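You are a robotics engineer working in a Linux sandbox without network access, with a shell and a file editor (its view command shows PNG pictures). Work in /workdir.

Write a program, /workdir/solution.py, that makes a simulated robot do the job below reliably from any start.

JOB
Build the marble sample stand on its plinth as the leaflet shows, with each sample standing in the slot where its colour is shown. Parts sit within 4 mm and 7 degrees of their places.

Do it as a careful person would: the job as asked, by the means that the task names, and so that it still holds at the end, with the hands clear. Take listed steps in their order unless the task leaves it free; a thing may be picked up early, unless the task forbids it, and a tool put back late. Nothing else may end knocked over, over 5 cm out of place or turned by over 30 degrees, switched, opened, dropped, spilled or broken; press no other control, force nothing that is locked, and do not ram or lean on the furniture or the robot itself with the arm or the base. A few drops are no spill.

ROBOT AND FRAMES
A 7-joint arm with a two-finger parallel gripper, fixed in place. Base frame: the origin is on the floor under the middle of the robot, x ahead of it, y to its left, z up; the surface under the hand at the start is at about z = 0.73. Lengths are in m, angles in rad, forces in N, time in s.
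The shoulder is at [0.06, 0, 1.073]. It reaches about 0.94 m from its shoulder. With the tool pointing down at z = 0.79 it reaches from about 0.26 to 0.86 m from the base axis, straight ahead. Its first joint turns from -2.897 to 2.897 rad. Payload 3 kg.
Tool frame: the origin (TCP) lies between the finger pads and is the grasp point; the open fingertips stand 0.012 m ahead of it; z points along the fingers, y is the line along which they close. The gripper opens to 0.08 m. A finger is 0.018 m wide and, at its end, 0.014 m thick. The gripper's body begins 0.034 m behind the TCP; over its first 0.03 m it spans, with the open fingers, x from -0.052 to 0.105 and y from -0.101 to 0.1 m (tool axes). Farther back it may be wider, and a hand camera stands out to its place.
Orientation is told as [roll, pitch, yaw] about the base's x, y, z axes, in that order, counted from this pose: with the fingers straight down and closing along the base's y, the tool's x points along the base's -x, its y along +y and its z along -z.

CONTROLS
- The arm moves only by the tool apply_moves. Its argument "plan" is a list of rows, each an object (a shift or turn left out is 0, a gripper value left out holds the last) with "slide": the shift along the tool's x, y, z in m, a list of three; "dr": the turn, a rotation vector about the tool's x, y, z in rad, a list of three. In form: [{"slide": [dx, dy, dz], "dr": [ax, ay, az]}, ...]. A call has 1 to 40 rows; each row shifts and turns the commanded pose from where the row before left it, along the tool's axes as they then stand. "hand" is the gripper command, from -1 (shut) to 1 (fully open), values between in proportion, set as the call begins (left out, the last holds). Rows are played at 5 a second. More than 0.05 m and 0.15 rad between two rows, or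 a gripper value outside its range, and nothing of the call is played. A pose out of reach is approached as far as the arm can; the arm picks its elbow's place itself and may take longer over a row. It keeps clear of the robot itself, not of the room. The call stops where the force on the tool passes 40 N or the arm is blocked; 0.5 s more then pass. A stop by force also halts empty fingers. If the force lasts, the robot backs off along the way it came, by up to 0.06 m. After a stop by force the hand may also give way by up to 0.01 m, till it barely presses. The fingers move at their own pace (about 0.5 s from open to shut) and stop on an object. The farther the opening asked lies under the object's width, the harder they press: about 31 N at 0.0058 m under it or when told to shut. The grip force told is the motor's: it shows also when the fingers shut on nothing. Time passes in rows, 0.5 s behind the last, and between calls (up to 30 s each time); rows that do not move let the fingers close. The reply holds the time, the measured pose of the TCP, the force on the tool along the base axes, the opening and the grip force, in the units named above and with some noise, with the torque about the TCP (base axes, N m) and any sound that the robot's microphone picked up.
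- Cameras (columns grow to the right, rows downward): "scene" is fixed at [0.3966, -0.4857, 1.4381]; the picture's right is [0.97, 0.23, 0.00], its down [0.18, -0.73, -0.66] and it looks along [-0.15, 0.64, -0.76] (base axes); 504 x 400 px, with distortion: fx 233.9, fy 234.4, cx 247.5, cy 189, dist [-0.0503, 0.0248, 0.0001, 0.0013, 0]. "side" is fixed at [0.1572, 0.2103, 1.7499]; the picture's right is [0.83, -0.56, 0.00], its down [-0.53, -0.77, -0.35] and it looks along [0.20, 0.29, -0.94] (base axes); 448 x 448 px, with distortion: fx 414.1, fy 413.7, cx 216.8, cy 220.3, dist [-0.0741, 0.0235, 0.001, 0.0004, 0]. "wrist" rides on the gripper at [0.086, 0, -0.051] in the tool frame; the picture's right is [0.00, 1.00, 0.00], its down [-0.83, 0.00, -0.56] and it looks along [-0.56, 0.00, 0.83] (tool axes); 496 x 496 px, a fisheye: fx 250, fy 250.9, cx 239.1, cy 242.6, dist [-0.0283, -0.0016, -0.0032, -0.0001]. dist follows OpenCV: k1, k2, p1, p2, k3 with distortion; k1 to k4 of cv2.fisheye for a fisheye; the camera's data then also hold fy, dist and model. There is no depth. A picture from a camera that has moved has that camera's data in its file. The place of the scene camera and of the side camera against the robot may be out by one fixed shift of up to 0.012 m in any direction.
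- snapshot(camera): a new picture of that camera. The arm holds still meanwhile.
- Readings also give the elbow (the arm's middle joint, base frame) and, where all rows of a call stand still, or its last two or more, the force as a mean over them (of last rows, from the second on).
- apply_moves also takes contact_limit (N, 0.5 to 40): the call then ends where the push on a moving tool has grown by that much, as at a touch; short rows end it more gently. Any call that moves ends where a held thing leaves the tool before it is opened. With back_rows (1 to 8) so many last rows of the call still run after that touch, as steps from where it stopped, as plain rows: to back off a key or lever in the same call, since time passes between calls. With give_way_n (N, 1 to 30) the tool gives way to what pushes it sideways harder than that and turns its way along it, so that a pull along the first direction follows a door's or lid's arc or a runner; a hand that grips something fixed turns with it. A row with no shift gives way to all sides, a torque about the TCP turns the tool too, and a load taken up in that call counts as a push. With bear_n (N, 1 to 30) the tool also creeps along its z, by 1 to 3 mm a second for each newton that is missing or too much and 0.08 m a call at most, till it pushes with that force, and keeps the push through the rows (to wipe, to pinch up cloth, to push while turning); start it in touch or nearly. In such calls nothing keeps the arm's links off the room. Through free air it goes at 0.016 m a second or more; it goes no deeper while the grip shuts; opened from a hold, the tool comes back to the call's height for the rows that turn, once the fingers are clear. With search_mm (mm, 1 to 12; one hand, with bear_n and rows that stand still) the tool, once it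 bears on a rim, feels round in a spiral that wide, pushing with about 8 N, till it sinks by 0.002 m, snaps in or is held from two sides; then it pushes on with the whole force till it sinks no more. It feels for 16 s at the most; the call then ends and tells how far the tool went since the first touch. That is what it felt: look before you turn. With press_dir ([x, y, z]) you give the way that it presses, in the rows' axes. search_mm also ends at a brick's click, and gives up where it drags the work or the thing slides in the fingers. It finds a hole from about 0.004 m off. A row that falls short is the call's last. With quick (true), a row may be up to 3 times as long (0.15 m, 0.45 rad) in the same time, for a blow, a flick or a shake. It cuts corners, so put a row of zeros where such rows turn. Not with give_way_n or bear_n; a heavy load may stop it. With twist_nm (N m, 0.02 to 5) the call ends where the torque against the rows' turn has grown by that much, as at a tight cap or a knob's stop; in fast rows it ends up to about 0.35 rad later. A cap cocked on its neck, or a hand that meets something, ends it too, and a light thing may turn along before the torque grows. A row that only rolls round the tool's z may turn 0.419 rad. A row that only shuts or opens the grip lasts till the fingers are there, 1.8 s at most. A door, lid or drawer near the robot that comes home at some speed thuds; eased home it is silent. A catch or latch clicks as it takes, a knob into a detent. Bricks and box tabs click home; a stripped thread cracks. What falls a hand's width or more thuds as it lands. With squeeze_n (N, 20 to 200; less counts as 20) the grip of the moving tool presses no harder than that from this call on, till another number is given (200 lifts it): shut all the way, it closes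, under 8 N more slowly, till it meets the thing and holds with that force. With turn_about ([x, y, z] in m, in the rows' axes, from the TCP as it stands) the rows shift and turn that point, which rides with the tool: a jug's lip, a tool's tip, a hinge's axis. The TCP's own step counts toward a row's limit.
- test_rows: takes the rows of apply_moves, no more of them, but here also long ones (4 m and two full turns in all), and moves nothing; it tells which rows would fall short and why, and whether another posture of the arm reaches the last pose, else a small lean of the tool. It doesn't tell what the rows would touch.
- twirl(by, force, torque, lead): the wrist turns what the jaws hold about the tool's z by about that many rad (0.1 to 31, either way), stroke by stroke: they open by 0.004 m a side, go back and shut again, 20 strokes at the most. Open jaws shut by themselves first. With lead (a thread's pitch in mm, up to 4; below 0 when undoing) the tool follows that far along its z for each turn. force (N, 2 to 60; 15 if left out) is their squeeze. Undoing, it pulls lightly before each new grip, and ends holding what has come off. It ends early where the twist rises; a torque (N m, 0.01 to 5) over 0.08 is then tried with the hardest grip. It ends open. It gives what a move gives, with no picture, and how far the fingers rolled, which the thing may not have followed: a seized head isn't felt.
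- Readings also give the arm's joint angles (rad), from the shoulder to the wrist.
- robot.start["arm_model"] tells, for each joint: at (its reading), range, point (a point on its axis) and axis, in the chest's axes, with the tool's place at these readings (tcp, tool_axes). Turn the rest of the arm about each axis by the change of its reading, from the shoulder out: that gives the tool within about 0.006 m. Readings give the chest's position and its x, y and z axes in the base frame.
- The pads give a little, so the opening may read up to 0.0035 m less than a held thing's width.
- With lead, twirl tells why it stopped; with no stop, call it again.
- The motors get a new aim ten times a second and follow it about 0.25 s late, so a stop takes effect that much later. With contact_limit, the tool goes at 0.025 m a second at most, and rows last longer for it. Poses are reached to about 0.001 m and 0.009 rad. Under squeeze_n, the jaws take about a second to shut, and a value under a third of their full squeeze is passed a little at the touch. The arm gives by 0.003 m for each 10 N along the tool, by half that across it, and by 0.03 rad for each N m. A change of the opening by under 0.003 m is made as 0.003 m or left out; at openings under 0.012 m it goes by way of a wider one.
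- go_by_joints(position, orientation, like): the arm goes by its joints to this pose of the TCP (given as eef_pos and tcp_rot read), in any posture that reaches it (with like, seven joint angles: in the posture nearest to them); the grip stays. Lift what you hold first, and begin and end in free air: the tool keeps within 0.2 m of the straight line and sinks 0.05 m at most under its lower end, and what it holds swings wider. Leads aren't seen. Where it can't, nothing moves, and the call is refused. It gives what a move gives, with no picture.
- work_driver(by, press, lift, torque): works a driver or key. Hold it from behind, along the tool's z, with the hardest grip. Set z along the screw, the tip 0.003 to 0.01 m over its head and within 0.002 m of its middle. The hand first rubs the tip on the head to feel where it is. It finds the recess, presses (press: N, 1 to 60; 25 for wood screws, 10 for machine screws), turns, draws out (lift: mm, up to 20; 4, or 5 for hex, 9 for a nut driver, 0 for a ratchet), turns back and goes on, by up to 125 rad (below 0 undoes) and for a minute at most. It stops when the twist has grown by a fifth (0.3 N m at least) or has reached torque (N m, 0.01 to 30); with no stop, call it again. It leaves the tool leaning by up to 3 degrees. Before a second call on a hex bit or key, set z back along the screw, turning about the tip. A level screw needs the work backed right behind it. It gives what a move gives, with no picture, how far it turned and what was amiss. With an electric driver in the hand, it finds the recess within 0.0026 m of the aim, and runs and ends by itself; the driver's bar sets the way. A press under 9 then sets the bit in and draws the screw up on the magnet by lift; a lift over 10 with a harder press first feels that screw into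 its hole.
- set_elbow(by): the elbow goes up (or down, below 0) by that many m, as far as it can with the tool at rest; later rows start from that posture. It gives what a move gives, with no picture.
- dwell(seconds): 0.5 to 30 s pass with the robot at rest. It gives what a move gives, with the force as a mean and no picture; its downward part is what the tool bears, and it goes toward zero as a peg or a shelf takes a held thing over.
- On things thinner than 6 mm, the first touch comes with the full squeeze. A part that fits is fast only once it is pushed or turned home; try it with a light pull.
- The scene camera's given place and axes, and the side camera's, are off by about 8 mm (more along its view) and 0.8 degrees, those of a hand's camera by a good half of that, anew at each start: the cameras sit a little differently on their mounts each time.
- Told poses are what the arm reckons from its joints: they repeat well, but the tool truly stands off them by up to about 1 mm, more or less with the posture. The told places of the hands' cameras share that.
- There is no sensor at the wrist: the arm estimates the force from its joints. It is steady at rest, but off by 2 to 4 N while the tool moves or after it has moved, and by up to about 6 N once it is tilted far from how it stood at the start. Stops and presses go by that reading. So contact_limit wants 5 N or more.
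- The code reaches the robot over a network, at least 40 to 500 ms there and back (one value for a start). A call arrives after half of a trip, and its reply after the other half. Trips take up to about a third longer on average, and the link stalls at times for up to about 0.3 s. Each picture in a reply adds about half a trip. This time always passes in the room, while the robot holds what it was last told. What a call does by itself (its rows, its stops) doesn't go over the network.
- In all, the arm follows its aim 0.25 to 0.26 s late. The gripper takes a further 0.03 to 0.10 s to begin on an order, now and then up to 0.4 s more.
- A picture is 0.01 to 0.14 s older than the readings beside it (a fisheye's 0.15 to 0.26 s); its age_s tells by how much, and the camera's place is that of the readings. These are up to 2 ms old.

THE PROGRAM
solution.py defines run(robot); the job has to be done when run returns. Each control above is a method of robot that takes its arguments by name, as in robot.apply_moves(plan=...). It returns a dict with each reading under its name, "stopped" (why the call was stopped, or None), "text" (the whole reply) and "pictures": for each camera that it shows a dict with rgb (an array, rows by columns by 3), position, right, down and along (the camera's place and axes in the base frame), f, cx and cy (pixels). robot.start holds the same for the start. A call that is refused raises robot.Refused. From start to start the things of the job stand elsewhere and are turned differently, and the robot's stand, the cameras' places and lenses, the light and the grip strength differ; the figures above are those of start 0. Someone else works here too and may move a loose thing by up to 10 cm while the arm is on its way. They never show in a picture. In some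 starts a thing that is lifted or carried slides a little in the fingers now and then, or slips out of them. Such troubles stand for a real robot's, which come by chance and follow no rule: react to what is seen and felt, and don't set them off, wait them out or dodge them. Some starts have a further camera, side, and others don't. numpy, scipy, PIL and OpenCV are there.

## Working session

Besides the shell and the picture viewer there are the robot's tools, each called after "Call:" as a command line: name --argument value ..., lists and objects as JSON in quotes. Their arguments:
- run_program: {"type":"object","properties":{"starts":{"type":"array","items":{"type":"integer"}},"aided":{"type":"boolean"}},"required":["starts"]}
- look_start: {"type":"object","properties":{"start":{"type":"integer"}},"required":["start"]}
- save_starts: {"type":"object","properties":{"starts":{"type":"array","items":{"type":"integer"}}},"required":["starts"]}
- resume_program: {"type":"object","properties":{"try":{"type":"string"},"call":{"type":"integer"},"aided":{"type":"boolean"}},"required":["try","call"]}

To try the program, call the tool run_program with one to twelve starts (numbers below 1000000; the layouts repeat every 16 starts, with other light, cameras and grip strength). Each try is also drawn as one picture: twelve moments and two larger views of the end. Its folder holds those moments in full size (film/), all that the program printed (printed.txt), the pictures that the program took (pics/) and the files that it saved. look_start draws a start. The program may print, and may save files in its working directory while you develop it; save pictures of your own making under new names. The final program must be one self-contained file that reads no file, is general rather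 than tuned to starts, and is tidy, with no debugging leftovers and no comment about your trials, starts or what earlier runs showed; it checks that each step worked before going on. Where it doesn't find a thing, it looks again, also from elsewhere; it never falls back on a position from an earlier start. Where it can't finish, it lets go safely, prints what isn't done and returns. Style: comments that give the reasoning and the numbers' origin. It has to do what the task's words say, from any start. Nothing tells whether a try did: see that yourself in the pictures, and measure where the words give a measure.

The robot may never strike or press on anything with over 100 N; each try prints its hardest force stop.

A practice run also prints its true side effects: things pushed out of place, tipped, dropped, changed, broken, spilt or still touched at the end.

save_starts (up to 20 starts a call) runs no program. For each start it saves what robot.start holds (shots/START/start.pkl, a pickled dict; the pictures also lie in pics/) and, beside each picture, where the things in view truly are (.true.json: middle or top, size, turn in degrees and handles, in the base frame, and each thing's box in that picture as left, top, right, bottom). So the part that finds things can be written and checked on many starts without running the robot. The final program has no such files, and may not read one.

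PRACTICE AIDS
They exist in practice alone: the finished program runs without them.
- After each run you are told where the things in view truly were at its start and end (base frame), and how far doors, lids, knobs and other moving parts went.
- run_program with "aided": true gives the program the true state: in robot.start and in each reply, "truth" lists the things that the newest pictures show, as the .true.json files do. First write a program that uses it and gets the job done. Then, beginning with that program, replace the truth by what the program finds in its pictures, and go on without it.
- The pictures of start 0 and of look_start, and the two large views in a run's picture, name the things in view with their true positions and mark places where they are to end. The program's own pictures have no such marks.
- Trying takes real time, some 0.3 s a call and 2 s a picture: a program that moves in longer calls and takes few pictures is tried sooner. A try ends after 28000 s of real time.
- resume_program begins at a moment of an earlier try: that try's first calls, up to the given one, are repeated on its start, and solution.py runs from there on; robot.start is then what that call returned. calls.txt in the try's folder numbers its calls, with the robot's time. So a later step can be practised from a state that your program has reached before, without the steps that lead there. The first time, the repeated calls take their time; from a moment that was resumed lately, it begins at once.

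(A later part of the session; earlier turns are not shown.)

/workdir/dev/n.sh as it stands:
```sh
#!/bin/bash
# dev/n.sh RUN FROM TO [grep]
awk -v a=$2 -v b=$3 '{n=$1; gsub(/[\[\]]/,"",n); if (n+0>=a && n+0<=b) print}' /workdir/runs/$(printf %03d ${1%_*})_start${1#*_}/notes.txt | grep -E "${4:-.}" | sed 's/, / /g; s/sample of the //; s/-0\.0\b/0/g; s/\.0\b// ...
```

Call:
run_program --starts '[160,161,162,163,164,165,166,167,168,169,170,171]' --aided true

```text
start 160: the program ran to its end; ended at 588 s after 333 calls; force stops 0; side effects: none; picture: runs/025_start160/film.png
truly, at the start (base frame, m): stepped cheek middle [0.668, 0.485, 0.823], turned -49.0 degrees; stepped cheek middle [0.712, 0.436, 0.823], turned -49.0 degrees; slotted rail middle [0.465, 0.214, 0.742], turned -176.0 degrees; slotted rail middle [0.603, 0.313, 0.742], turned -61.0 degrees; header sign middle [0.233, 0.802, 0.759], turned -54.0 degrees; black marble sample middle [0.141, 0.734, 0.761], turned -54.0 degrees; yellow marble sample middle [0.234, 0.701, 0.761], turned -54.0 degrees; green marble sample middle [0.136, 0.833, 0.761], turned -54.0 degrees; red marble sample middle [0.185, 0.767, 0.761], turned -54.0 degrees; white marble sample middle [0.145, 0.635, 0.761], turned -54.0 degrees; blue marble sample middle [0.096, 0.701, 0.761], turned -54.0 degrees; brown marble sample middle [0.189, 0.668, 0.761], turned -54.0 degrees; pink marble sample middle [0.048, 0.767, 0.761], turned -54.0 degrees; grey marble sample middle [0.092, 0.8, 0.761], turned -54.0 degrees
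truly, at the end (base frame, m): stepped cheek middle [0.363, 0.652, 0.823], turned -45.0 degrees; stepped cheek middle [0.511, 0.505, 0.823], turned -45.0 degrees; slotted rail middle [0.415, 0.556, 0.782], turned -45.0 degrees; slotted rail middle [0.447, 0.588, 0.824], turned -45.0 degrees; header sign middle [0.47, 0.612, 0.903], turned -45.0 degrees; black marble sample middle [0.338, 0.567, 0.765], turned -45.0 degrees; yellow marble sample middle [0.381, 0.523, 0.765], turned -45.0 degrees; green marble sample middle [0.425, 0.48, 0.765], turned -45.0 degrees; red marble sample middle [0.371, 0.599, 0.807], turned -44.0 degrees; white marble sample middle [0.414, 0.556, 0.807], turned -45.0 degrees; blue marble sample middle [0.459, 0.513, 0.807], turned -44.0 degrees; brown marble sample middle [0.402, 0.631, 0.849], turned -45.0 degrees; pink marble sample middle [0.446, 0.588, 0.849], turned -45.0 degrees; grey marble sample middle [0.49, 0.544, 0.849], turned -45.0 degrees; stand plinth middle [0.423, 0.564, 0.741], turned -45.0 degrees; sample holder middle [0.165, 0.752, 0.739], turned -54.0 degrees
The stand is built, and every part was seen in its place.

start 161: the program ran to its end; ended at 510 s after 335 calls; force stops 0; side effects: none; picture: runs/025_start161/film.png
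truly, at the start (base frame, m): stepped cheek middle [0.727, -0.338, 0.823], turned -104.0 degrees; stepped cheek middle [0.711, -0.402, 0.823], turned -104.0 degrees; slotted rail middle [0.421, -0.282, 0.742], turned 169.0 degrees; slotted rail middle [0.605, -0.364, 0.742], turned -91.0 degrees; header sign middle [0.626, 0.186, 0.759], turned -97.0 degrees; black marble sample middle [0.511, 0.201, 0.761], turned -97.0 degrees; yellow marble sample middle [0.556, 0.113, 0.761], turned -97.0 degrees; green marble sample middle [0.576, 0.275, 0.761], turned -97.0 degrees; red marble sample middle [0.566, 0.194, 0.761], turned -97.0 degrees; white marble sample middle [0.447, 0.126, 0.761], turned -97.0 degrees; blue marble sample middle [0.457, 0.208, 0.761], turned -97.0 degrees; brown marble sample middle [0.501, 0.119, 0.761], turned -97.0 degrees; pink marble sample middle [0.467, 0.289, 0.761], turned -97.0 degrees; grey marble sample middle [0.522, 0.282, 0.761], turned -97.0 degrees; sample holder middle [0.541, 0.197, 0.739], turned -97.0 degrees; stand plinth middle [0.648, -0.1, 0.741], turned -90.0 degrees
truly, at the end (base frame, m): stepped cheek middle [0.668, 0.004, 0.823], turned -90.0 degrees; stepped cheek middle [0.668, -0.204, 0.823], turned -90.0 degrees; slotted rail middle [0.635, -0.1, 0.782], turned -90.0 degrees; slotted rail middle [0.681, -0.101, 0.824], turned -90.0 degrees; header sign middle [0.714, -0.1, 0.903], turned -90.0 degrees; black marble sample middle [0.59, -0.038, 0.765], turned -90.0 degrees; yellow marble sample middle [0.59, -0.1, 0.765], turned -90.0 degrees; green marble sample middle [0.59, -0.162, 0.765], turned -90.0 degrees; red marble sample middle [0.636, -0.038, 0.807], turned -90.0 degrees; white marble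 sample middle [0.635, -0.1, 0.807], turned -90.0 degrees; blue marble sample middle [0.635, -0.162, 0.807], turned -90.0 degrees; brown marble sample middle [0.681, -0.039, 0.849], turned -91.0 degrees; pink marble sample middle [0.681, -0.101, 0.849], turned -90.0 degrees; grey marble sample middle [0.681, -0.163, 0.849], turned -89.0 degrees; stand plinth middle [0.648, -0.1, 0.741], turned -90.0 degrees; sample holder middle [0.541, 0.197, 0.739], turned -97.0 degrees
The stand is built, and every part was seen in its place.

start 162: the program ran to its end; ended at 1861 s after 682 calls; force stops 0; side effects: none; picture: runs/025_start162/film.png
truly, at the start (base frame, m): stepped cheek middle [0.857, -0.198, 0.823], turned -117.0 degrees; stepped cheek middle [0.827, -0.257, 0.823], turned -117.0 degrees; slotted rail middle [0.417, -0.071, 0.742], turned 59.0 degrees; slotted rail middle [0.659, -0.316, 0.742], turned -121.0 degrees; header sign middle [0.755, 0.243, 0.759], turned -95.0 degrees; black marble sample middle [0.64, 0.252, 0.761], turned -95.0 degrees; yellow marble sample middle [0.688, 0.166, 0.761], turned -95.0 degrees; green marble sample middle [0.702, 0.329, 0.761], turned -95.0 degrees; red marble sample middle [0.695, 0.248, 0.761], turned -95.0 degrees; white marble sample middle [0.578, 0.175, 0.761], turned -95.0 degrees; blue marble sample middle [0.585, 0.257, 0.761], turned -95.0 degrees; brown marble sample middle [0.633, 0.171, 0.761], turned -95.0 degrees; pink marble sample middle [0.592, 0.339, 0.761], turned -95.0 degrees; grey marble sample middle [0.647, 0.334, 0.761], turned -95.0 degrees; stand plinth middle [0.648, -0.05, 0.741], turned -90.0 degrees
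truly, at the end (base frame, m): stepped cheek middle [0.668, 0.054, 0.823], turned -90.0 degrees; stepped cheek middle [0.668, -0.154, 0.823], turned -90.0 degrees; slotted rail middle [0.636, -0.05, 0.782], turned 90.0 degrees; slotted rail middle [0.682, -0.05, 0.824], turned -90.0 degrees; header sign middle [0.715, -0.05, 0.903], turned -90.0 degrees; black marble sample middle [0.59, 0.012, 0.765], turned -90.0 degrees; yellow marble sample middle [0.59, -0.05, 0.765], turned -90.0 degrees; green marble sample middle [0.59, -0.112, 0.765], turned -90.0 degrees; red marble sample middle [0.636, 0.011, 0.807], turned -90.0 degrees; white marble sample middle [0.636, -0.05, 0.807], turned -90.0 degrees; blue marble sample middle [0.636, -0.112, 0.807], turned -90.0 degrees; brown marble sample middle [0.682, 0.012, 0.849], turned -90.0 degrees; pink marble sample middle [0.683, -0.05, 0.849], turned -90.0 degrees; grey marble sample middle [0.683, -0.111, 0.849], turned -90.0 degrees; stand plinth middle [0.648, -0.05, 0.741], turned -90.0 degrees; sample holder middle [0.67, 0.25, 0.739], turned -95.0 degrees
The left sample of the back row: the arm was stopped on its way (stopped in row 6: the held thing left the tool; the commanded pose is now the measured one).
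The centre sample of the back row: it does not come up.
The centre sample of the back row: it has slipped out.
The centre sample of the back row: it can't be found.
The centre sample of the back row: it can't be found.
The centre sample of the back row: it can't be found.
The centre sample of the back row: it can't be found.
The centre sample of the back row: it can't be found.
The centre sample of the back row: there is no room to grip it.
Stopped, since not all of the parts could be put in. Not in place: centre sample of the back row.

start 163: the program ran to its end; ended at 664 s after 393 calls; force stops 0; side effects: none; picture: runs/025_start163/film.png
truly, at the start (base frame, m): stepped cheek middle [0.762, 0.419, 0.823], turned -52.0 degrees; stepped cheek middle [0.803, 0.368, 0.823], turned -52.0 degrees; slotted rail middle [0.513, 0.164, 0.742], turned 134.0 degrees; slotted rail middle [0.709, 0.221, 0.742], turned -59.0 degrees; header sign middle [0.404, 0.745, 0.759], turned -48.0 degrees; black marble sample middle [0.319, 0.667, 0.761], turned -48.0 degrees; yellow marble sample middle [0.415, 0.644, 0.761], turned -48.0 degrees; green marble sample middle [0.305, 0.765, 0.761], turned -48.0 degrees; red marble sample middle [0.36, 0.704, 0.761], turned -48.0 degrees; white marble sample middle [0.334, 0.57, 0.761], turned -48.0 degrees; blue marble sample middle [0.279, 0.63, 0.761], turned -48.0 degrees; brown marble sample middle [0.375, 0.607, 0.761], turned -48.0 degrees; pink marble sample middle [0.224, 0.691, 0.761], turned -48.0 degrees; grey marble sample middle [0.264, 0.728, 0.761], turned -48.0 degrees; stand plinth middle [0.529, 0.458, 0.741], turned -45.0 degrees; cheek holder middle [0.782, 0.393, 0.742], turned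 -52.0 degrees
truly, at the end (base frame, m): stepped cheek middle [0.47, 0.546, 0.823], turned -45.0 degrees; stepped cheek middle [0.617, 0.399, 0.823], turned -45.0 degrees; slotted rail middle [0.521, 0.45, 0.782], turned 135.0 degrees; slotted rail middle [0.554, 0.482, 0.824], turned -45.0 degrees; header sign middle [0.576, 0.506, 0.903], turned -45.0 degrees; black marble sample middle [0.444, 0.461, 0.765], turned -45.0 degrees; yellow marble sample middle [0.488, 0.418, 0.765], turned -45.0 degrees; green marble sample middle [0.532, 0.373, 0.765], turned -45.0 degrees; red marble sample middle [0.478, 0.494, 0.807], turned -45.0 degrees; white marble sample middle [0.521, 0.45, 0.807], turned -45.0 degrees; blue marble sample middle [0.565, 0.406, 0.807], turned -45.0 degrees; brown marble sample middle [0.51, 0.526, 0.849], turned -45.0 degrees; pink marble sample middle [0.554, 0.482, 0.849], turned -45.0 degrees; grey marble sample middle [0.598, 0.439, 0.849], turned -45.0 degrees; stand plinth middle [0.529, 0.458, 0.741], turned -45.0 degrees; cheek holder middle [0.782, 0.394, 0.742], turned -52.0 degrees
The left sample of the front row: the arm was stopped on its way (stopped in row 2: the held thing left the tool; the commanded pose is now the measured one).
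The right sample of the front row: the arm was stopped on its way (stopped in row 20: the held thing left the tool; the commanded pose is now the measured one).
The centre sample of the middle row: it does not come up.
The centre sample of the middle row: the arm was stopped on its way (stopped in row 10: the held thing left the tool; the commanded pose is now the measured one).
The stand is built, and every part was seen in its place.

start 164: the program ran to its end; ended at 552 s after 345 calls; force stops 0; side effects: none; picture: runs/025_start164/film.png
truly, at the start (base frame, m): stepped cheek middle [0.761, -0.191, 0.823], turned -94.0 degrees; stepped cheek middle [0.756, -0.257, 0.823], turned -94.0 degrees; slotted rail middle [0.513, -0.161, 0.742], turned 2.0 degrees; slotted rail middle [0.512, -0.35, 0.742], turned 1.0 degrees; header sign middle [0.744, 0.29, 0.759], turned -104.0 degrees; black marble sample middle [0.633, 0.317, 0.761], turned -104.0 degrees; yellow marble sample middle [0.666, 0.224, 0.761], turned -104.0 degrees; green marble sample middle [0.706, 0.384, 0.761], turned -104.0 degrees; red marble sample middle [0.686, 0.304, 0.761], turned -104.0 degrees; white marble sample middle [0.56, 0.251, 0.761], turned -104.0 degrees; blue marble sample middle [0.579, 0.331, 0.761], turned -104.0 degrees; brown marble sample middle [0.613, 0.238, 0.761], turned -104.0 degrees; pink marble sample middle [0.599, 0.41, 0.761], turned -104.0 degrees; grey marble sample middle [0.653, 0.397, 0.761], turned -104.0 degrees; stand plinth middle [0.648, 0.0, 0.741], turned -90.0 degrees
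truly, at the end (base frame, m): stepped cheek middle [0.667, 0.104, 0.823], turned -90.0 degrees; stepped cheek middle [0.668, -0.104, 0.823], turned -90.0 degrees; slotted rail middle [0.682, 0.0, 0.824], turned 90.0 degrees; slotted rail middle [0.636, 0.0, 0.782], turned 90.0 degrees; header sign middle [0.715, 0.0, 0.903], turned -90.0 degrees; black marble sample middle [0.59, 0.062, 0.765], turned -90.0 degrees; yellow marble sample middle [0.59, 0.0, 0.765], turned -90.0 degrees; green marble sample middle [0.591, -0.062, 0.765], turned -90.0 degrees; red marble sample middle [0.636, 0.062, 0.807], turned -90.0 degrees; white marble sample middle [0.636, 0.0, 0.807], turned -90.0 degrees; blue marble sample middle [0.636, -0.062, 0.807], turned -89.0 degrees; brown marble sample middle [0.681, 0.062, 0.849], turned -89.0 degrees; pink marble sample middle [0.682, 0.0, 0.849], turned -90.0 degrees; grey marble sample middle [0.682, -0.062, 0.849], turned -89.0 degrees; stand plinth middle [0.648, 0.0, 0.741], turned -90.0 degrees; cheek holder middle [0.759, -0.224, 0.742], turned -94.0 degrees
The front rail: it is not where it was.
The stand is built, and every part was seen in its place.

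start 165: the program ran to its end; ended at 521 s after 332 calls; force stops 0; side effects: none; picture: runs/025_start165/film.png
truly, at the start (base frame, m): stepped cheek middle [0.744, -0.223, 0.823], turned -77.0 degrees; stepped cheek middle [0.758, -0.287, 0.823], turned -77.0 degrees; slotted rail middle [0.563, -0.319, 0.742], turned -63.0 degrees; slotted rail middle [0.369, -0.05, 0.742], turned 73.0 degrees; header sign middle [0.647, 0.289, 0.759], turned -97.0 degrees; black marble sample middle [0.533, 0.303, 0.761], turned -97.0 degrees; yellow marble sample middle [0.578, 0.215, 0.761], turned -97.0 degrees; green marble sample middle [0.598, 0.377, 0.761], turned -97.0 degrees; red marble sample middle [0.588, 0.296, 0.761], turned -97.0 degrees; white marble sample middle [0.468, 0.228, 0.761], turned -97.0 degrees; blue marble sample middle [0.478, 0.309, 0.761], turned -97.0 degrees; brown marble sample middle [0.523, 0.221, 0.761], turned -97.0 degrees; pink marble sample middle [0.488, 0.391, 0.761], turned -97.0 degrees; grey marble sample middle [0.543, 0.384, 0.761], turned -97.0 degrees; stand plinth middle [0.648, 0.0, 0.741], turned -90.0 degrees; sample holder middle [0.563, 0.299, 0.739], turned -97.0 degrees
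truly, at the end (base frame, m): stepped cheek middle [0.668, 0.104, 0.823], turned -90.0 degrees; stepped cheek middle [0.668, -0.104, 0.823], turned -90.0 degrees; slotted rail middle [0.682, 0.0, 0.824], turned 90.0 degrees; slotted rail middle [0.635, 0.0, 0.782], turned 90.0 degrees; header sign middle [0.715, 0.0, 0.903], turned -90.0 degrees; black marble sample middle [0.59, 0.062, 0.765], turned -90.0 degrees; yellow marble sample middle [0.59, 0.0, 0.765], turned -90.0 degrees; green marble sample middle [0.59, -0.063, 0.765], turned -90.0 degrees; red marble sample middle [0.635, 0.062, 0.807], turned -90.0 degrees; white marble sample middle [0.635, 0.0, 0.807], turned -90.0 degrees; blue marble sample middle [0.635, -0.061, 0.807], turned -90.0 degrees; brown marble sample middle [0.682, 0.062, 0.849], turned -90.0 degrees; pink marble sample middle [0.681, 0.0, 0.849], turned -90.0 degrees; grey marble sample middle [0.682, -0.062, 0.849], turned -90.0 degrees; stand plinth middle [0.648, 0.0, 0.741], turned -90.0 degrees; sample holder middle [0.563, 0.299, 0.739], turned -97.0 degrees
The stand is built, and every part was seen in its place.

start 166: the program ran to its end; ended at 603 s after 373 calls; force stops 0; side effects: none; picture: runs/025_start166/film.png
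truly, at the start (base frame, m): stepped cheek middle [0.695, 0.362, 0.823], turned -53.0 degrees; stepped cheek middle [0.735, 0.31, 0.823], turned -53.0 degrees; slotted rail middle [0.527, 0.16, 0.742], turned 62.0 degrees; slotted rail middle [0.788, 0.259, 0.742], turned 45.0 degrees; header sign middle [0.37, 0.74, 0.759], turned -48.0 degrees; black marble sample middle [0.285, 0.662, 0.761], turned -48.0 degrees; yellow marble sample middle [0.381, 0.638, 0.761], turned -48.0 degrees; green marble sample middle [0.271, 0.76, 0.761], turned -48.0 degrees; red marble sample middle [0.326, 0.699, 0.761], turned -48.0 degrees; white marble sample middle [0.299, 0.565, 0.761], turned -48.0 degrees; blue marble sample middle [0.244, 0.625, 0.761], turned -48.0 degrees; brown marble sample middle [0.34, 0.602, 0.761], turned -48.0 degrees; pink marble sample middle [0.189, 0.686, 0.761], turned -48.0 degrees; grey marble sample middle [0.23, 0.723, 0.761], turned -48.0 degrees; stand plinth middle [0.529, 0.458, 0.741], turned -45.0 degrees; cheek holder middle [0.715, 0.336, 0.742], turned -53.0 degrees
truly, at the end (base frame, m): stepped cheek middle [0.469, 0.546, 0.823], turned -45.0 degrees; stepped cheek middle [0.617, 0.399, 0.823], turned -45.0 degrees; slotted rail middle [0.52, 0.45, 0.782], turned 135.0 degrees; slotted rail middle [0.552, 0.482, 0.824], turned 135.0 degrees; header sign middle [0.576, 0.505, 0.903], turned -45.0 degrees; black marble sample middle [0.444, 0.461, 0.765], turned -45.0 degrees; yellow marble sample middle [0.488, 0.417, 0.765], turned -45.0 degrees; green marble sample middle [0.532, 0.373, 0.765], turned -45.0 degrees; red marble sample middle [0.475, 0.494, 0.807], turned -45.0 degrees; white marble sample middle [0.519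, 0.45, 0.807], turned -45.0 degrees; blue marble sample middle [0.564, 0.405, 0.807], turned -44.0 degrees; brown marble sample middle [0.508, 0.526, 0.849], turned -45.0 degrees; pink marble sample middle [0.552, 0.482, 0.849], turned -45.0 degrees; grey marble sample middle [0.596, 0.438, 0.849], turned -45.0 degrees; stand plinth middle [0.529, 0.458, 0.741], turned -45.0 degrees; cheek holder middle [0.715, 0.336, 0.742], turned -53.0 degrees
The centre sample of the back row: the arm was stopped on its way (stopped in row 8: the held thing left the tool; the commanded pose is now the measured one).
The stand is built, and every part was seen in its place.

start 167: the program ran to its end; ended at 485 s after 335 calls; force stops 0; side effects: none; picture: runs/025_start167/film.png
truly, at the start (base frame, m): stepped cheek middle [0.733, 0.453, 0.823], turned -49.0 degrees; stepped cheek middle [0.777, 0.403, 0.823], turned -49.0 degrees; slotted rail middle [0.495, 0.212, 0.742], turned -18.0 degrees; slotted rail middle [0.69, 0.274, 0.742], turned -57.0 degrees; header sign middle [0.265, 0.714, 0.759], turned -41.0 degrees; black marble sample middle [0.189, 0.627, 0.761], turned -41.0 degrees; yellow marble sample middle [0.287, 0.614, 0.761], turned -41.0 degrees; green marble sample middle [0.164, 0.723, 0.761], turned -41.0 degrees; red marble sample middle [0.225, 0.669, 0.761], turned -41.0 degrees; white marble sample middle [0.214, 0.532, 0.761], turned -41.0 degrees; blue marble sample middle [0.153, 0.586, 0.761], turned -41.0 degrees; brown marble sample middle [0.25, 0.573, 0.761], turned -41.0 degrees; pink marble sample middle [0.091, 0.641, 0.761], turned -41.0 degrees; grey marble sample middle [0.128, 0.682, 0.761], turned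 -41.0 degrees; sample holder middle [0.209, 0.65, 0.739], turned -41.0 degrees; white marble tile middle [0.046, 0.777, 0.737], turned -49.0 degrees
truly, at the end (base frame, m): stepped cheek middle [0.434, 0.581, 0.823], turned -45.0 degrees; stepped cheek middle [0.581, 0.434, 0.823], turned -45.0 degrees; slotted rail middle [0.517, 0.517, 0.824], turned -45.0 degrees; slotted rail middle [0.485, 0.485, 0.782], turned -45.0 degrees; header sign middle [0.54, 0.541, 0.903], turned -45.0 degrees; black marble sample middle [0.409, 0.496, 0.765], turned -45.0 degrees; yellow marble sample middle [0.452, 0.452, 0.765], turned -45.0 degrees; green marble sample middle [0.496, 0.409, 0.765], turned -45.0 degrees; red marble sample middle [0.441, 0.528, 0.807], turned -44.0 degrees; white marble sample middle [0.484, 0.485, 0.807], turned -45.0 degrees; blue marble sample middle [0.529, 0.441, 0.807], turned -45.0 degrees; brown marble sample middle [0.473, 0.561, 0.849], turned -45.0 degrees; pink marble sample middle [0.517, 0.518, 0.849], turned -45.0 degrees; grey marble sample middle [0.561, 0.474, 0.849], turned -44.0 degrees; stand plinth middle [0.494, 0.494, 0.741], turned -45.0 degrees; sample holder middle [0.209, 0.65, 0.739], turned -41.0 degrees
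The stand is built, and every part was seen in its place.

start 168: the program ran to its end; ended at 496 s after 350 calls; force stops 0; side effects: none; picture: runs/025_start168/film.png
truly, at the start (base frame, m): stepped cheek middle [0.812, 0.38, 0.823], turned -48.0 degrees; stepped cheek middle [0.856, 0.331, 0.823], turned -48.0 degrees; slotted rail middle [0.62, 0.171, 0.742], turned 141.0 degrees; slotted rail middle [0.754, 0.202, 0.742], turned -36.0 degrees; header sign middle [0.412, 0.669, 0.759], turned -48.0 degrees; black marble sample middle [0.327, 0.591, 0.761], turned -48.0 degrees; yellow marble sample middle [0.423, 0.568, 0.761], turned -48.0 degrees; green marble sample middle [0.312, 0.689, 0.761], turned -48.0 degrees; red marble sample middle [0.367, 0.628, 0.761], turned -48.0 degrees; white marble sample middle [0.342, 0.493, 0.761], turned -48.0 degrees; blue marble sample middle [0.286, 0.554, 0.761], turned -48.0 degrees; brown marble sample middle [0.382, 0.531, 0.761], turned -48.0 degrees; pink marble sample middle [0.231, 0.614, 0.761], turned -48.0 degrees; grey marble sample middle [0.271, 0.652, 0.761], turned -48.0 degrees; stand plinth middle [0.6, 0.458, 0.741], turned -45.0 degrees; sample holder middle [0.349, 0.611, 0.739], turned -48.0 degrees
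truly, at the end (base frame, m): stepped cheek middle [0.54, 0.546, 0.823], turned -45.0 degrees; stepped cheek middle [0.687, 0.398, 0.823], turned -45.0 degrees; slotted rail middle [0.591, 0.449, 0.782], turned 135.0 degrees; slotted rail middle [0.623, 0.482, 0.824], turned -45.0 degrees; header sign middle [0.646, 0.505, 0.903], turned -45.0 degrees; black marble sample middle [0.515, 0.461, 0.765], turned -45.0 degrees; yellow marble sample middle [0.558, 0.417, 0.765], turned -45.0 degrees; green marble sample middle [0.602, 0.374, 0.765], turned -44.0 degrees; red marble sample middle [0.548, 0.492, 0.807], turned -45.0 degrees; white marble sample middle [0.591, 0.449, 0.807], turned -45.0 degrees; blue marble sample middle [0.635, 0.405, 0.807], turned -45.0 degrees; brown marble sample middle [0.58, 0.525, 0.849], turned -45.0 degrees; pink marble sample middle [0.623, 0.482, 0.849], turned -45.0 degrees; grey marble sample middle [0.667, 0.438, 0.849], turned -45.0 degrees; stand plinth middle [0.6, 0.458, 0.741], turned -45.0 degrees; sample holder middle [0.349, 0.611, 0.739], turned -48.0 degrees
The stand is built, and every part was seen in its place.

start 169: the program ran to its end; ended at 823 s after 448 calls; force stops 1, the hardest at 40 N; side effects: none; picture: runs/025_start169/film.png
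truly, at the start (base frame, m): stepped cheek middle [0.809, -0.176, 0.823], turned -91.0 degrees; stepped cheek middle [0.808, -0.242, 0.823], turned -91.0 degrees; slotted rail middle [0.386, -0.285, 0.742], turned -44.0 degrees; slotted rail middle [0.625, -0.274, 0.742], turned -98.0 degrees; header sign middle [0.704, 0.331, 0.759], turned -85.0 degrees; black marble sample middle [0.59, 0.321, 0.761], turned -85.0 degrees; yellow marble sample middle [0.652, 0.244, 0.761], turned -85.0 degrees; green marble sample middle [0.637, 0.407, 0.761], turned -85.0 degrees; red marble sample middle [0.645, 0.326, 0.761], turned -85.0 degrees; white marble sample middle [0.543, 0.234, 0.761], turned -85.0 degrees; blue marble sample middle [0.535, 0.316, 0.761], turned -85.0 degrees; brown marble sample middle [0.597, 0.239, 0.761], turned -85.0 degrees; pink marble sample middle [0.528, 0.397, 0.761], turned -85.0 degrees; grey marble sample middle [0.582, 0.402, 0.761], turned -85.0 degrees; stand plinth middle [0.648, 0.0, 0.741], turned -90.0 degrees; sample holder middle [0.62, 0.323, 0.739], turned -85.0 degrees
truly, at the end (base frame, m): stepped cheek middle [0.667, 0.104, 0.823], turned -90.0 degrees; stepped cheek middle [0.667, -0.104, 0.823], turned -90.0 degrees; slotted rail middle [0.635, 0.0, 0.782], turned 90.0 degrees; slotted rail middle [0.681, 0.0, 0.824], turned -90.0 degrees; header sign middle [0.714, 0.001, 0.903], turned -90.0 degrees; black marble sample middle [0.59, 0.061, 0.765], turned -90.0 degrees; yellow marble sample middle [0.589, -0.001, 0.765], turned -90.0 degrees; green marble sample middle [0.59, -0.062, 0.765], turned -89.0 degrees; red marble sample middle [0.635, 0.062, 0.807], turned -90.0 degrees; white marble sample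 middle [0.635, -0.001, 0.807], turned -90.0 degrees; blue marble sample middle [0.635, -0.062, 0.807], turned -90.0 degrees; brown marble sample middle [0.68, 0.061, 0.849], turned -90.0 degrees; pink marble sample middle [0.681, 0.0, 0.849], turned -90.0 degrees; grey marble sample middle [0.68, -0.062, 0.849], turned -90.0 degrees; stand plinth middle [0.648, 0.0, 0.741], turned -90.0 degrees; sample holder middle [0.62, 0.32, 0.739], turned -84.0 degrees
The left sample of the front row: the arm was stopped on its way (stopped in row 2: the held thing left the tool; the commanded pose is now the measured one).
The centre sample of the middle row: the fingers did not close on it.
The centre sample of the middle row: the fingers did not close on it.
The centre sample of the middle row: the fingers did not close on it.
The centre sample of the middle row: the fingers did not close on it.
The centre sample of the middle row: the fingers did not close on it.
The centre sample of the middle row: the fingers did not close on it.
The stand is built, and every part was seen in its place.

start 170: the program ran to its end; ended at 566 s after 380 calls; force stops 0; side effects: none; picture: runs/025_start170/film.png
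truly, at the start (base frame, m): stepped cheek middle [0.743, 0.498, 0.823], turned -39.0 degrees; stepped cheek middle [0.794, 0.456, 0.823], turned -39.0 degrees; slotted rail middle [0.596, 0.155, 0.742], turned -36.0 degrees; slotted rail middle [0.718, 0.197, 0.742], turned -24.0 degrees; header sign middle [0.328, 0.622, 0.759], turned -40.0 degrees; black marble sample middle [0.254, 0.534, 0.761], turned -40.0 degrees; yellow marble sample middle [0.352, 0.524, 0.761], turned -40.0 degrees; green marble sample middle [0.226, 0.629, 0.761], turned -40.0 degrees; red marble sample middle [0.289, 0.576, 0.761], turned -40.0 degrees; white marble sample middle [0.281, 0.439, 0.761], turned -40.0 degrees; blue marble sample middle [0.218, 0.492, 0.761], turned -40.0 degrees; brown marble sample middle [0.317, 0.482, 0.761], turned -40.0 degrees; pink marble sample middle [0.156, 0.545, 0.761], turned -40.0 degrees; grey marble sample middle [0.191, 0.587, 0.761], turned -40.0 degrees; sample holder middle [0.273, 0.557, 0.739], turned -40.0 degrees; white marble tile middle [0.117, 0.707, 0.737], turned -49.0 degrees
truly, at the end (base frame, m): stepped cheek middle [0.505, 0.51, 0.823], turned -45.0 degrees; stepped cheek middle [0.652, 0.364, 0.823], turned -45.0 degrees; slotted rail middle [0.557, 0.414, 0.782], turned -45.0 degrees; slotted rail middle [0.589, 0.447, 0.824], turned -45.0 degrees; header sign middle [0.612, 0.47, 0.903], turned -45.0 degrees; black marble sample middle [0.48, 0.425, 0.765], turned -45.0 degrees; yellow marble sample middle [0.523, 0.381, 0.765], turned -45.0 degrees; green marble sample middle [0.568, 0.338, 0.765], turned -45.0 degrees; red marble sample middle [0.513, 0.457, 0.807], turned -45.0 degrees; white marble sample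 middle [0.556, 0.414, 0.807], turned -45.0 degrees; blue marble sample middle [0.6, 0.37, 0.807], turned -45.0 degrees; brown marble sample middle [0.545, 0.491, 0.849], turned -45.0 degrees; pink marble sample middle [0.588, 0.448, 0.849], turned -45.0 degrees; grey marble sample middle [0.633, 0.404, 0.849], turned -45.0 degrees; stand plinth middle [0.564, 0.423, 0.741], turned -45.0 degrees; cheek holder middle [0.769, 0.477, 0.742], turned -39.0 degrees
The left sample of the front row: the arm was stopped on its way (stopped in row 10: the held thing left the tool; the commanded pose is now the measured one).
The stand is built, and every part was seen in its place.

start 171: the program ran to its end; ended at 491 s after 332 calls; force stops 0; side effects: none; picture: runs/025_start171/film.png
truly, at the start (base frame, m): stepped cheek middle [0.711, -0.099, 0.823], turned -69.0 degrees; stepped cheek middle [0.734, -0.161, 0.823], turned -69.0 degrees; slotted rail middle [0.429, -0.009, 0.742], turned 63.0 degrees; slotted rail middle [0.56, -0.162, 0.742], turned 95.0 degrees; header sign middle [0.647, 0.411, 0.759], turned -81.0 degrees; black marble sample middle [0.534, 0.393, 0.761], turned -81.0 degrees; yellow marble sample middle [0.601, 0.321, 0.761], turned -81.0 degrees; green marble sample middle [0.575, 0.483, 0.761], turned -81.0 degrees; red marble sample middle [0.588, 0.402, 0.761], turned -81.0 degrees; white marble sample middle [0.492, 0.304, 0.761], turned -81.0 degrees; blue marble sample middle [0.479, 0.385, 0.761], turned -81.0 degrees; brown marble sample middle [0.546, 0.312, 0.761], turned -81.0 degrees; pink marble sample middle [0.467, 0.466, 0.761], turned -81.0 degrees; grey marble sample middle [0.521, 0.474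, 0.761], turned -81.0 degrees; black coupler middle [0.586, -0.477, 0.738], turned 0.0 degrees; cheek holder middle [0.723, -0.13, 0.742], turned -69.0 degrees
truly, at the end (base frame, m): stepped cheek middle [0.668, 0.204, 0.823], turned -90.0 degrees; stepped cheek middle [0.668, -0.004, 0.823], turned -90.0 degrees; slotted rail middle [0.636, 0.1, 0.782], turned 90.0 degrees; slotted rail middle [0.682, 0.1, 0.824], turned 90.0 degrees; header sign middle [0.715, 0.1, 0.903], turned -90.0 degrees; black marble sample middle [0.589, 0.162, 0.765], turned -90.0 degrees; yellow marble sample middle [0.59, 0.1, 0.765], turned -90.0 degrees; green marble sample middle [0.589, 0.038, 0.765], turned -90.0 degrees; red marble sample middle [0.635, 0.162, 0.807], turned -90.0 degrees; white marble sample middle [0.635, 0.1, 0.807], turned -90.0 degrees; blue marble sample middle [0.635, 0.038, 0.807], turned -90.0 degrees; brown marble sample middle [0.681, 0.161, 0.849], turned -90.0 degrees; pink marble sample middle [0.681, 0.1, 0.849], turned -90.0 degrees; grey marble sample middle [0.681, 0.037, 0.849], turned -89.0 degrees; stand plinth middle [0.648, 0.1, 0.741], turned -90.0 degrees; sample holder middle [0.563, 0.398, 0.739], turned -81.0 degrees
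The stand is built, and every part was seen in its place.
```

```bash
cd /workdir && python dev/check.py 25 | grep -v "slide.*+1 feel" | cut -c1-150; W=170 dev/n.sh 25_162 330 470 'TROUBLE|found|confirm|down|grip c|search' | head -50
```

```text
025_start160 calls 334 worst 1.5 ok  downs 14 troubles 0
025_start161 calls 336 worst 1.4 ok  downs 14 troubles 0
025_start162 calls 683 worst 1.4 ok  downs 13 troubles 9
     [305] SLIP brown (+4 calls, up 157) -> [0.633, 0.171, 0.761] tilt 0
     [361] SLIP pink (+1 calls, up 12) -> [0.593, 0.338, 0.761] tilt 0
     [388] SLIP pink (+14 calls, up 97) -> [0.681, -0.05, 0.849] tilt 0
025_start163 calls 394 worst 1.5 ok  downs 13 troubles 4
     [152] SLIP black (+2 calls, up 50) -> [0.32, 0.667, 0.761] tilt 0
     [187] SLIP green (+4 calls, up 35) -> [0.532, 0.374, 0.765] tilt 0
     [286] SLIP white (+1 calls, up 12) -> [0.334, 0.569, 0.761] tilt 0
     [303] SLIP white (+4 calls, up 78) -> [0.505, 0.419, 0.777] tilt 0
     [360] slide grey (+4) [2.9 0.2 5.2] tilt 0>0
025_start164 calls 346 worst 1.0 ok  downs 14 troubles 1
025_start165 calls 333 worst 1.4 ok  downs 14 troubles 0
025_start166 calls 374 worst 1.8 ok  downs 14 troubles 1
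     [194] slide green (+4) [ 2.7 -0.3  9.6] tilt 0>0
     [202] slide green (+12 feel) [0.6 0.4 2.8] tilt 1>0
     [343] SLIP pink (+4 calls, up 120) -> [0.293, 0.584, 0.773] tilt 0
025_start167 calls 336 worst 1.6 ok  downs 14 troubles 0
025_start168 calls 351 worst 1.4 ok  downs 14 troubles 0
025_start169 calls 449 worst 2.2 ok  downs 15 troubles 7
     [147] slide header (+20 feel) [-1.4  0.3 -3. ] tilt 1>5
     [173] SLIP black (+2 calls, up 49) -> [0.589, 0.32, 0.761] tilt 0
025_start170 calls 381 worst 1.9 ok  downs 15 troubles 1
     [177] SLIP black (+4 calls, up 45) -> [0.505, 0.423, 0.778] tilt 54
     [200] slide black (+10) [3.1 0.1 5.1] tilt 1>1
025_start171 calls 333 worst 1.4 ok  downs 14 troubles 0
[332] confirm left back row 0.77 0.8 [0.32 0.55 -1]
[350] down right back row True [0.08 0.16 0.29 0.38] (0 0) [0.2 0.5 1.1]
[353] confirm right back row 0.77 0.91 [0.12 -0.81 0.25]
[353] grip centre back row 8.3 [0 0 55 0 0 90] 0 8.3 [0.55 0.6 0.65] False
[361] TROUBLE centre back row it does not come up stopped in row 5: the held thing left the tool; the commande 0
[368] found centre back row 0.47 0.72 rack [591.28 338.28 737.09 0.06 0.01 -94.73] [591.27 338.27 762.09]
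[368] grip centre back row 8.3 [0 0 55 0 0 90] 0 8.3 [0.55 0.6 0.65] False
[388] search
[389] TROUBLE centre back row it has slipped out  0
[400] found centre back row 0.35 0.62 None [739.28 -43 744.83 -35.32 36.44 -80.48] [757.37 -42.59 762.08]
[410] found centre back row 0.39 0.65 None [632.62 -845.64 731.29 15.31 -23.68 -83.68] [621.93 -843.81 753.82]
[414] found centre back row 0.39 0.76 None [753.51 121.59 739.07 -19.54 41.71 -47.43] [771.08 121.62 756.85]
[422] found centre back row 0.29 0.52 None [740.63 21.91 743.57 -24.35 43 -62.1] [758.83 20.8 760.66]
[430] found centre back row 0.31 0.54 None [753.01 -63.71 736.2 -34.9 31.21 -92.34] [769.61 -63.81 754.89]
[440] TROUBLE centre back row it can't be found  79.5
[448] found centre back row 0.36 0.64 None [726.28 -42.67 759.5 -31.45 34.06 -80.87] [743.13 -42.62 777.97]
[458] found centre back row 0.36 0.61 None [744.05 14.25 749.66 -26.03 35.6 -62.68] [760.69 15.21 768.3]
[468] found centre back row 0.3 0.53 None [731.07 14.95 754.06 -24.71 40.41 -63.74] [748.67 14.27 771.8]
```

```bash
cd /workdir && W=190 dev/n.sh 25_169 0 999 'centre middle|closed|at grip' | sed -n '/centre middle/,$p' | grep -v "spot\|refit" | head -50
```

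```text
(no output)
```

```bash
cd /workdir && W=170 dev/n.sh 25_162 380 402 '.' | head -50; grep -n "TROUBLE\|found" runs/025_start169/notes.txt | cut -c1-200
```

```text
[381] hold [-1.37 -0.18 0.08 0.07 -0.08 0.01] 0.79 0.78 52 far [-1.77 0.35 0.14] 0.8
[381] follow plinth [-0.14 0.17 -0.01 0.11 0.01 -0.05] 0.6 0.54 711
[381] off [-0.43 0.25 0.5] [0.45 0.35]
[383] hold [-1.38 -0.17 0.11 0.07 -0.09 -0.01] 0.79 0.77 52 far [-1.78 0.39 0.14] 0.8
[383] follow plinth [-0.08 -0.03 0.51 0.14 0.05 -0.03] 0.61 0.54 710
[383] off [-0.75 -0.08 0.04] [0.77 0.13]
[385] hold [-1.41 -0.19 0.14 0.08 -0.09 0] 0.78 0.77 52 far [-1.84 0.44 0.16] 0.8
[385] follow plinth [0.17 0.09 0.04 0.15 0.03 -0.02] 0.61 0.53 708
[385] off [-0.67 0.39 -0.33] [0.68 0.44]
[387] hold [-1.41 -0.22 0.1 0.04 -0.05 0.01] 0.79 0.78 52 far [-1.79 0.35 0.2] 0.8
[387] follow plinth [0.13 -0.23 0.06 0.1 -0.01 0.03] 0.6 0.52 706
[387] off [-0.02 -0.6 -0.03] [0.03 0.63]
[388] search
[389] TROUBLE centre back row it has slipped out  0
[398] refit centre back row [3.34 1.95 0.96 -0.24 0.47 0.08] 0.47 0.36 12
[398] refit centre back row [1.36 0.13 -0.02 -0.06 0.7 0.36] 0.16 0.08 3
[398] refit centre back row [1.47 0.17 0.24 0.38 -0.27 0.23] 0.66 0.55 11
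[398] refit centre back row [-0.51 -1.21 -0.1 -0.39 0.61 -0.58] 0.41 0.33 24
[398] refit centre back row [0.2 -0.76 -1.45 -0.37 -0.09 0.47] 0.65 0.53 10
[398] refit centre back row [-2.97 -0.44 0.63 -0.05 -0.48 0.66] 0.44 0.38 22
[398] refit centre back row [1.46 -1.06 1.71 -0.24 -0.26 0.41] 0.49 0.35 17
[398] refit centre back row [0.28 0.34 -0.7 1.37 1.29 0.36] 0.45 0.36 20
[398] refit centre back row [-0.02 1.71 -0.29 -0.39 0.47 0] 0.44 0.37 23
[398] refit centre back row [-0.11 -0.11 -0.95 0.15 0.73 0.51] 0.64 0.53 11
[398] refit centre back row [1.63 -1.86 1.98 -3.11 1.19 1.51] 0.65 0.51 18
[398] refit centre back row [0.3 -0.55 -1.89 3.51 -0.04 2.59] 0.73 0.79 14
[398] refit centre back row [-1.54 1.91 2.11 -0.52 -0.85 0.42] 0.67 0.54 11
[398] refit centre back row [2.94 1.21 -0.45 0.01 0.44 0.46] 0.5 0.37 13
[398] refit centre back row [4.88 -1.35 -1.15 0.6 0.37 0.01] 0.61 0.72 9
[398] refit centre back row [-0.12 -2.18 2.87 0.28 1.46 1.64] 0.43 0.35 24
[398] refit centre back row [-0.6 1.06 0.34 0.86 0.53 0.88] 0.44 0.34 22
[398] refit centre back row [-2.45 0.94 -0.05 -0.71 0.02 1.74] 0.51 0.41 14
[398] refit centre back row [-1.71 -2.06 2.75 -0.77 1.14 0.52] 0.5 0.4 18
[398] refit centre back row [1.01 0.55 -0.19 2.63 0.05 1.53] 0.75 0.8 14
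[398] refit centre back row [-0.15 -1.36 0.74 0.39 -0.47 0.57] 0.66 0.54 11
[398] refit centre back row [-1.24 0.09 -1.03 0.39 -0.29 1.51] 0.46 0.37 21
[398] refit centre back row [0.96 -1.01 -0.24 -0.15 0.19 -0.56] 0.54 0.44 13
[398] refit centre back row [-3.36 -0.81 -0.15 0.35 1.14 1.93] 0.49 0.4 20
[398] refit centre back row [-2.84 1.94 0.05 0.45 -1.21 0.45] 0.65 0.55 10
[398] refit centre back row [-0.91 -0.51 0.32 -0.17 0.04 0.29] 0.48 0.36 21
[398] best None
[400] refit centre back row [0.48 -3.23 -2.32 0.76 0.1 0.03] 0.16 0.24 5
[400] refit centre back row [-0.19 -0.3 -0.33 0.48 0.31 -0.31] 0.26 0.26 13
[400] refit centre back row [-0.09 -0.59 -1.14 -0.08 -0.49 -0.93] 0.6 0.62 9
[400] spot centre back row 0.62 0.32 [693.46 -46.56 793.84 -34.48 37.35 -79.68] 5.7
[400] refit centre back row [0.69 0.15 -0.98 0.56 -0.54 0.66] 0.59 0.6 11
[400] spot centre back row 0.6 0.3 [758.65 -67.42 761.23 -43 98.5 105.12] -0.79
[400] refit centre back row [0.11 0.47 -0.88 1.06 0.61 -1.05] 0.65 0.64 14
[400] spot centre back row 0.64 0.31 [703.59 -45.81 783.22 37.97 34.82 90.23] 19.74
[400] refit centre back row [0.32 0.4 -0.6 1.68 0.8 -0.35] 0.6 0.58 13
159:[173] TROUBLE left sample of the front row the arm was stopped on its way (stopped in row 2: the held thing left the tool; the commanded pose is now the measured one) stopped in row 2: the held th
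177:[180] found left sample of the front row 0.43 0.7 rack [591.01, 321.24, 737.0, 0.0, -0.02, -84.85] [591.01, 321.24, 762.0]
279:[278] TROUBLE centre sample of the middle row the fingers did not close on it  0.0
304:[287] found centre sample of the middle row 0.51 0.8 rack [543.62, 234.25, 736.21, 0.04, 0.43, -84.53] [543.74, 234.13, 761.21]
311:[293] TROUBLE centre sample of the middle row the fingers did not close on it stopped in row 1: the force on the tool passed its limit at  0.0
336:[302] found centre sample of the middle row 0.5 0.78 rack [543.54, 234.54, 736.36, 0.1, 0.42, -84.58] [543.64, 234.4, 761.36]
343:[308] TROUBLE centre sample of the middle row the fingers did not close on it  0.0
368:[317] found centre sample of the middle row 0.45 0.76 rack [543.3, 234.39, 736.88, 0.0, 0.38, -84.57] [543.41, 234.28, 761.88]
375:[323] TROUBLE centre sample of the middle row the fingers did not close on it  0.0
400:[332] found centre sample of the middle row 0.51 0.8 rack [543.58, 234.65, 736.38, 0.06, 0.4, -84.62] [543.69, 234.53, 761.38]
407:[338] TROUBLE centre sample of the middle row the fingers did not close on it  0.0
430:[347] found centre sample of the middle row 0.51 0.8 rack [544.39, 230.94, 737.07, -0.12, 0.41, -84.01] [544.54, 230.87, 762.07]
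437:[353] TROUBLE centre sample of the middle row the fingers did not close on it  0.0
461:[362] found centre sample of the middle row 0.46 0.74 None [547.07, 230.17, 736.95, 1.4, -0.46, -84.08] [546.56, 229.88, 761.94]
```

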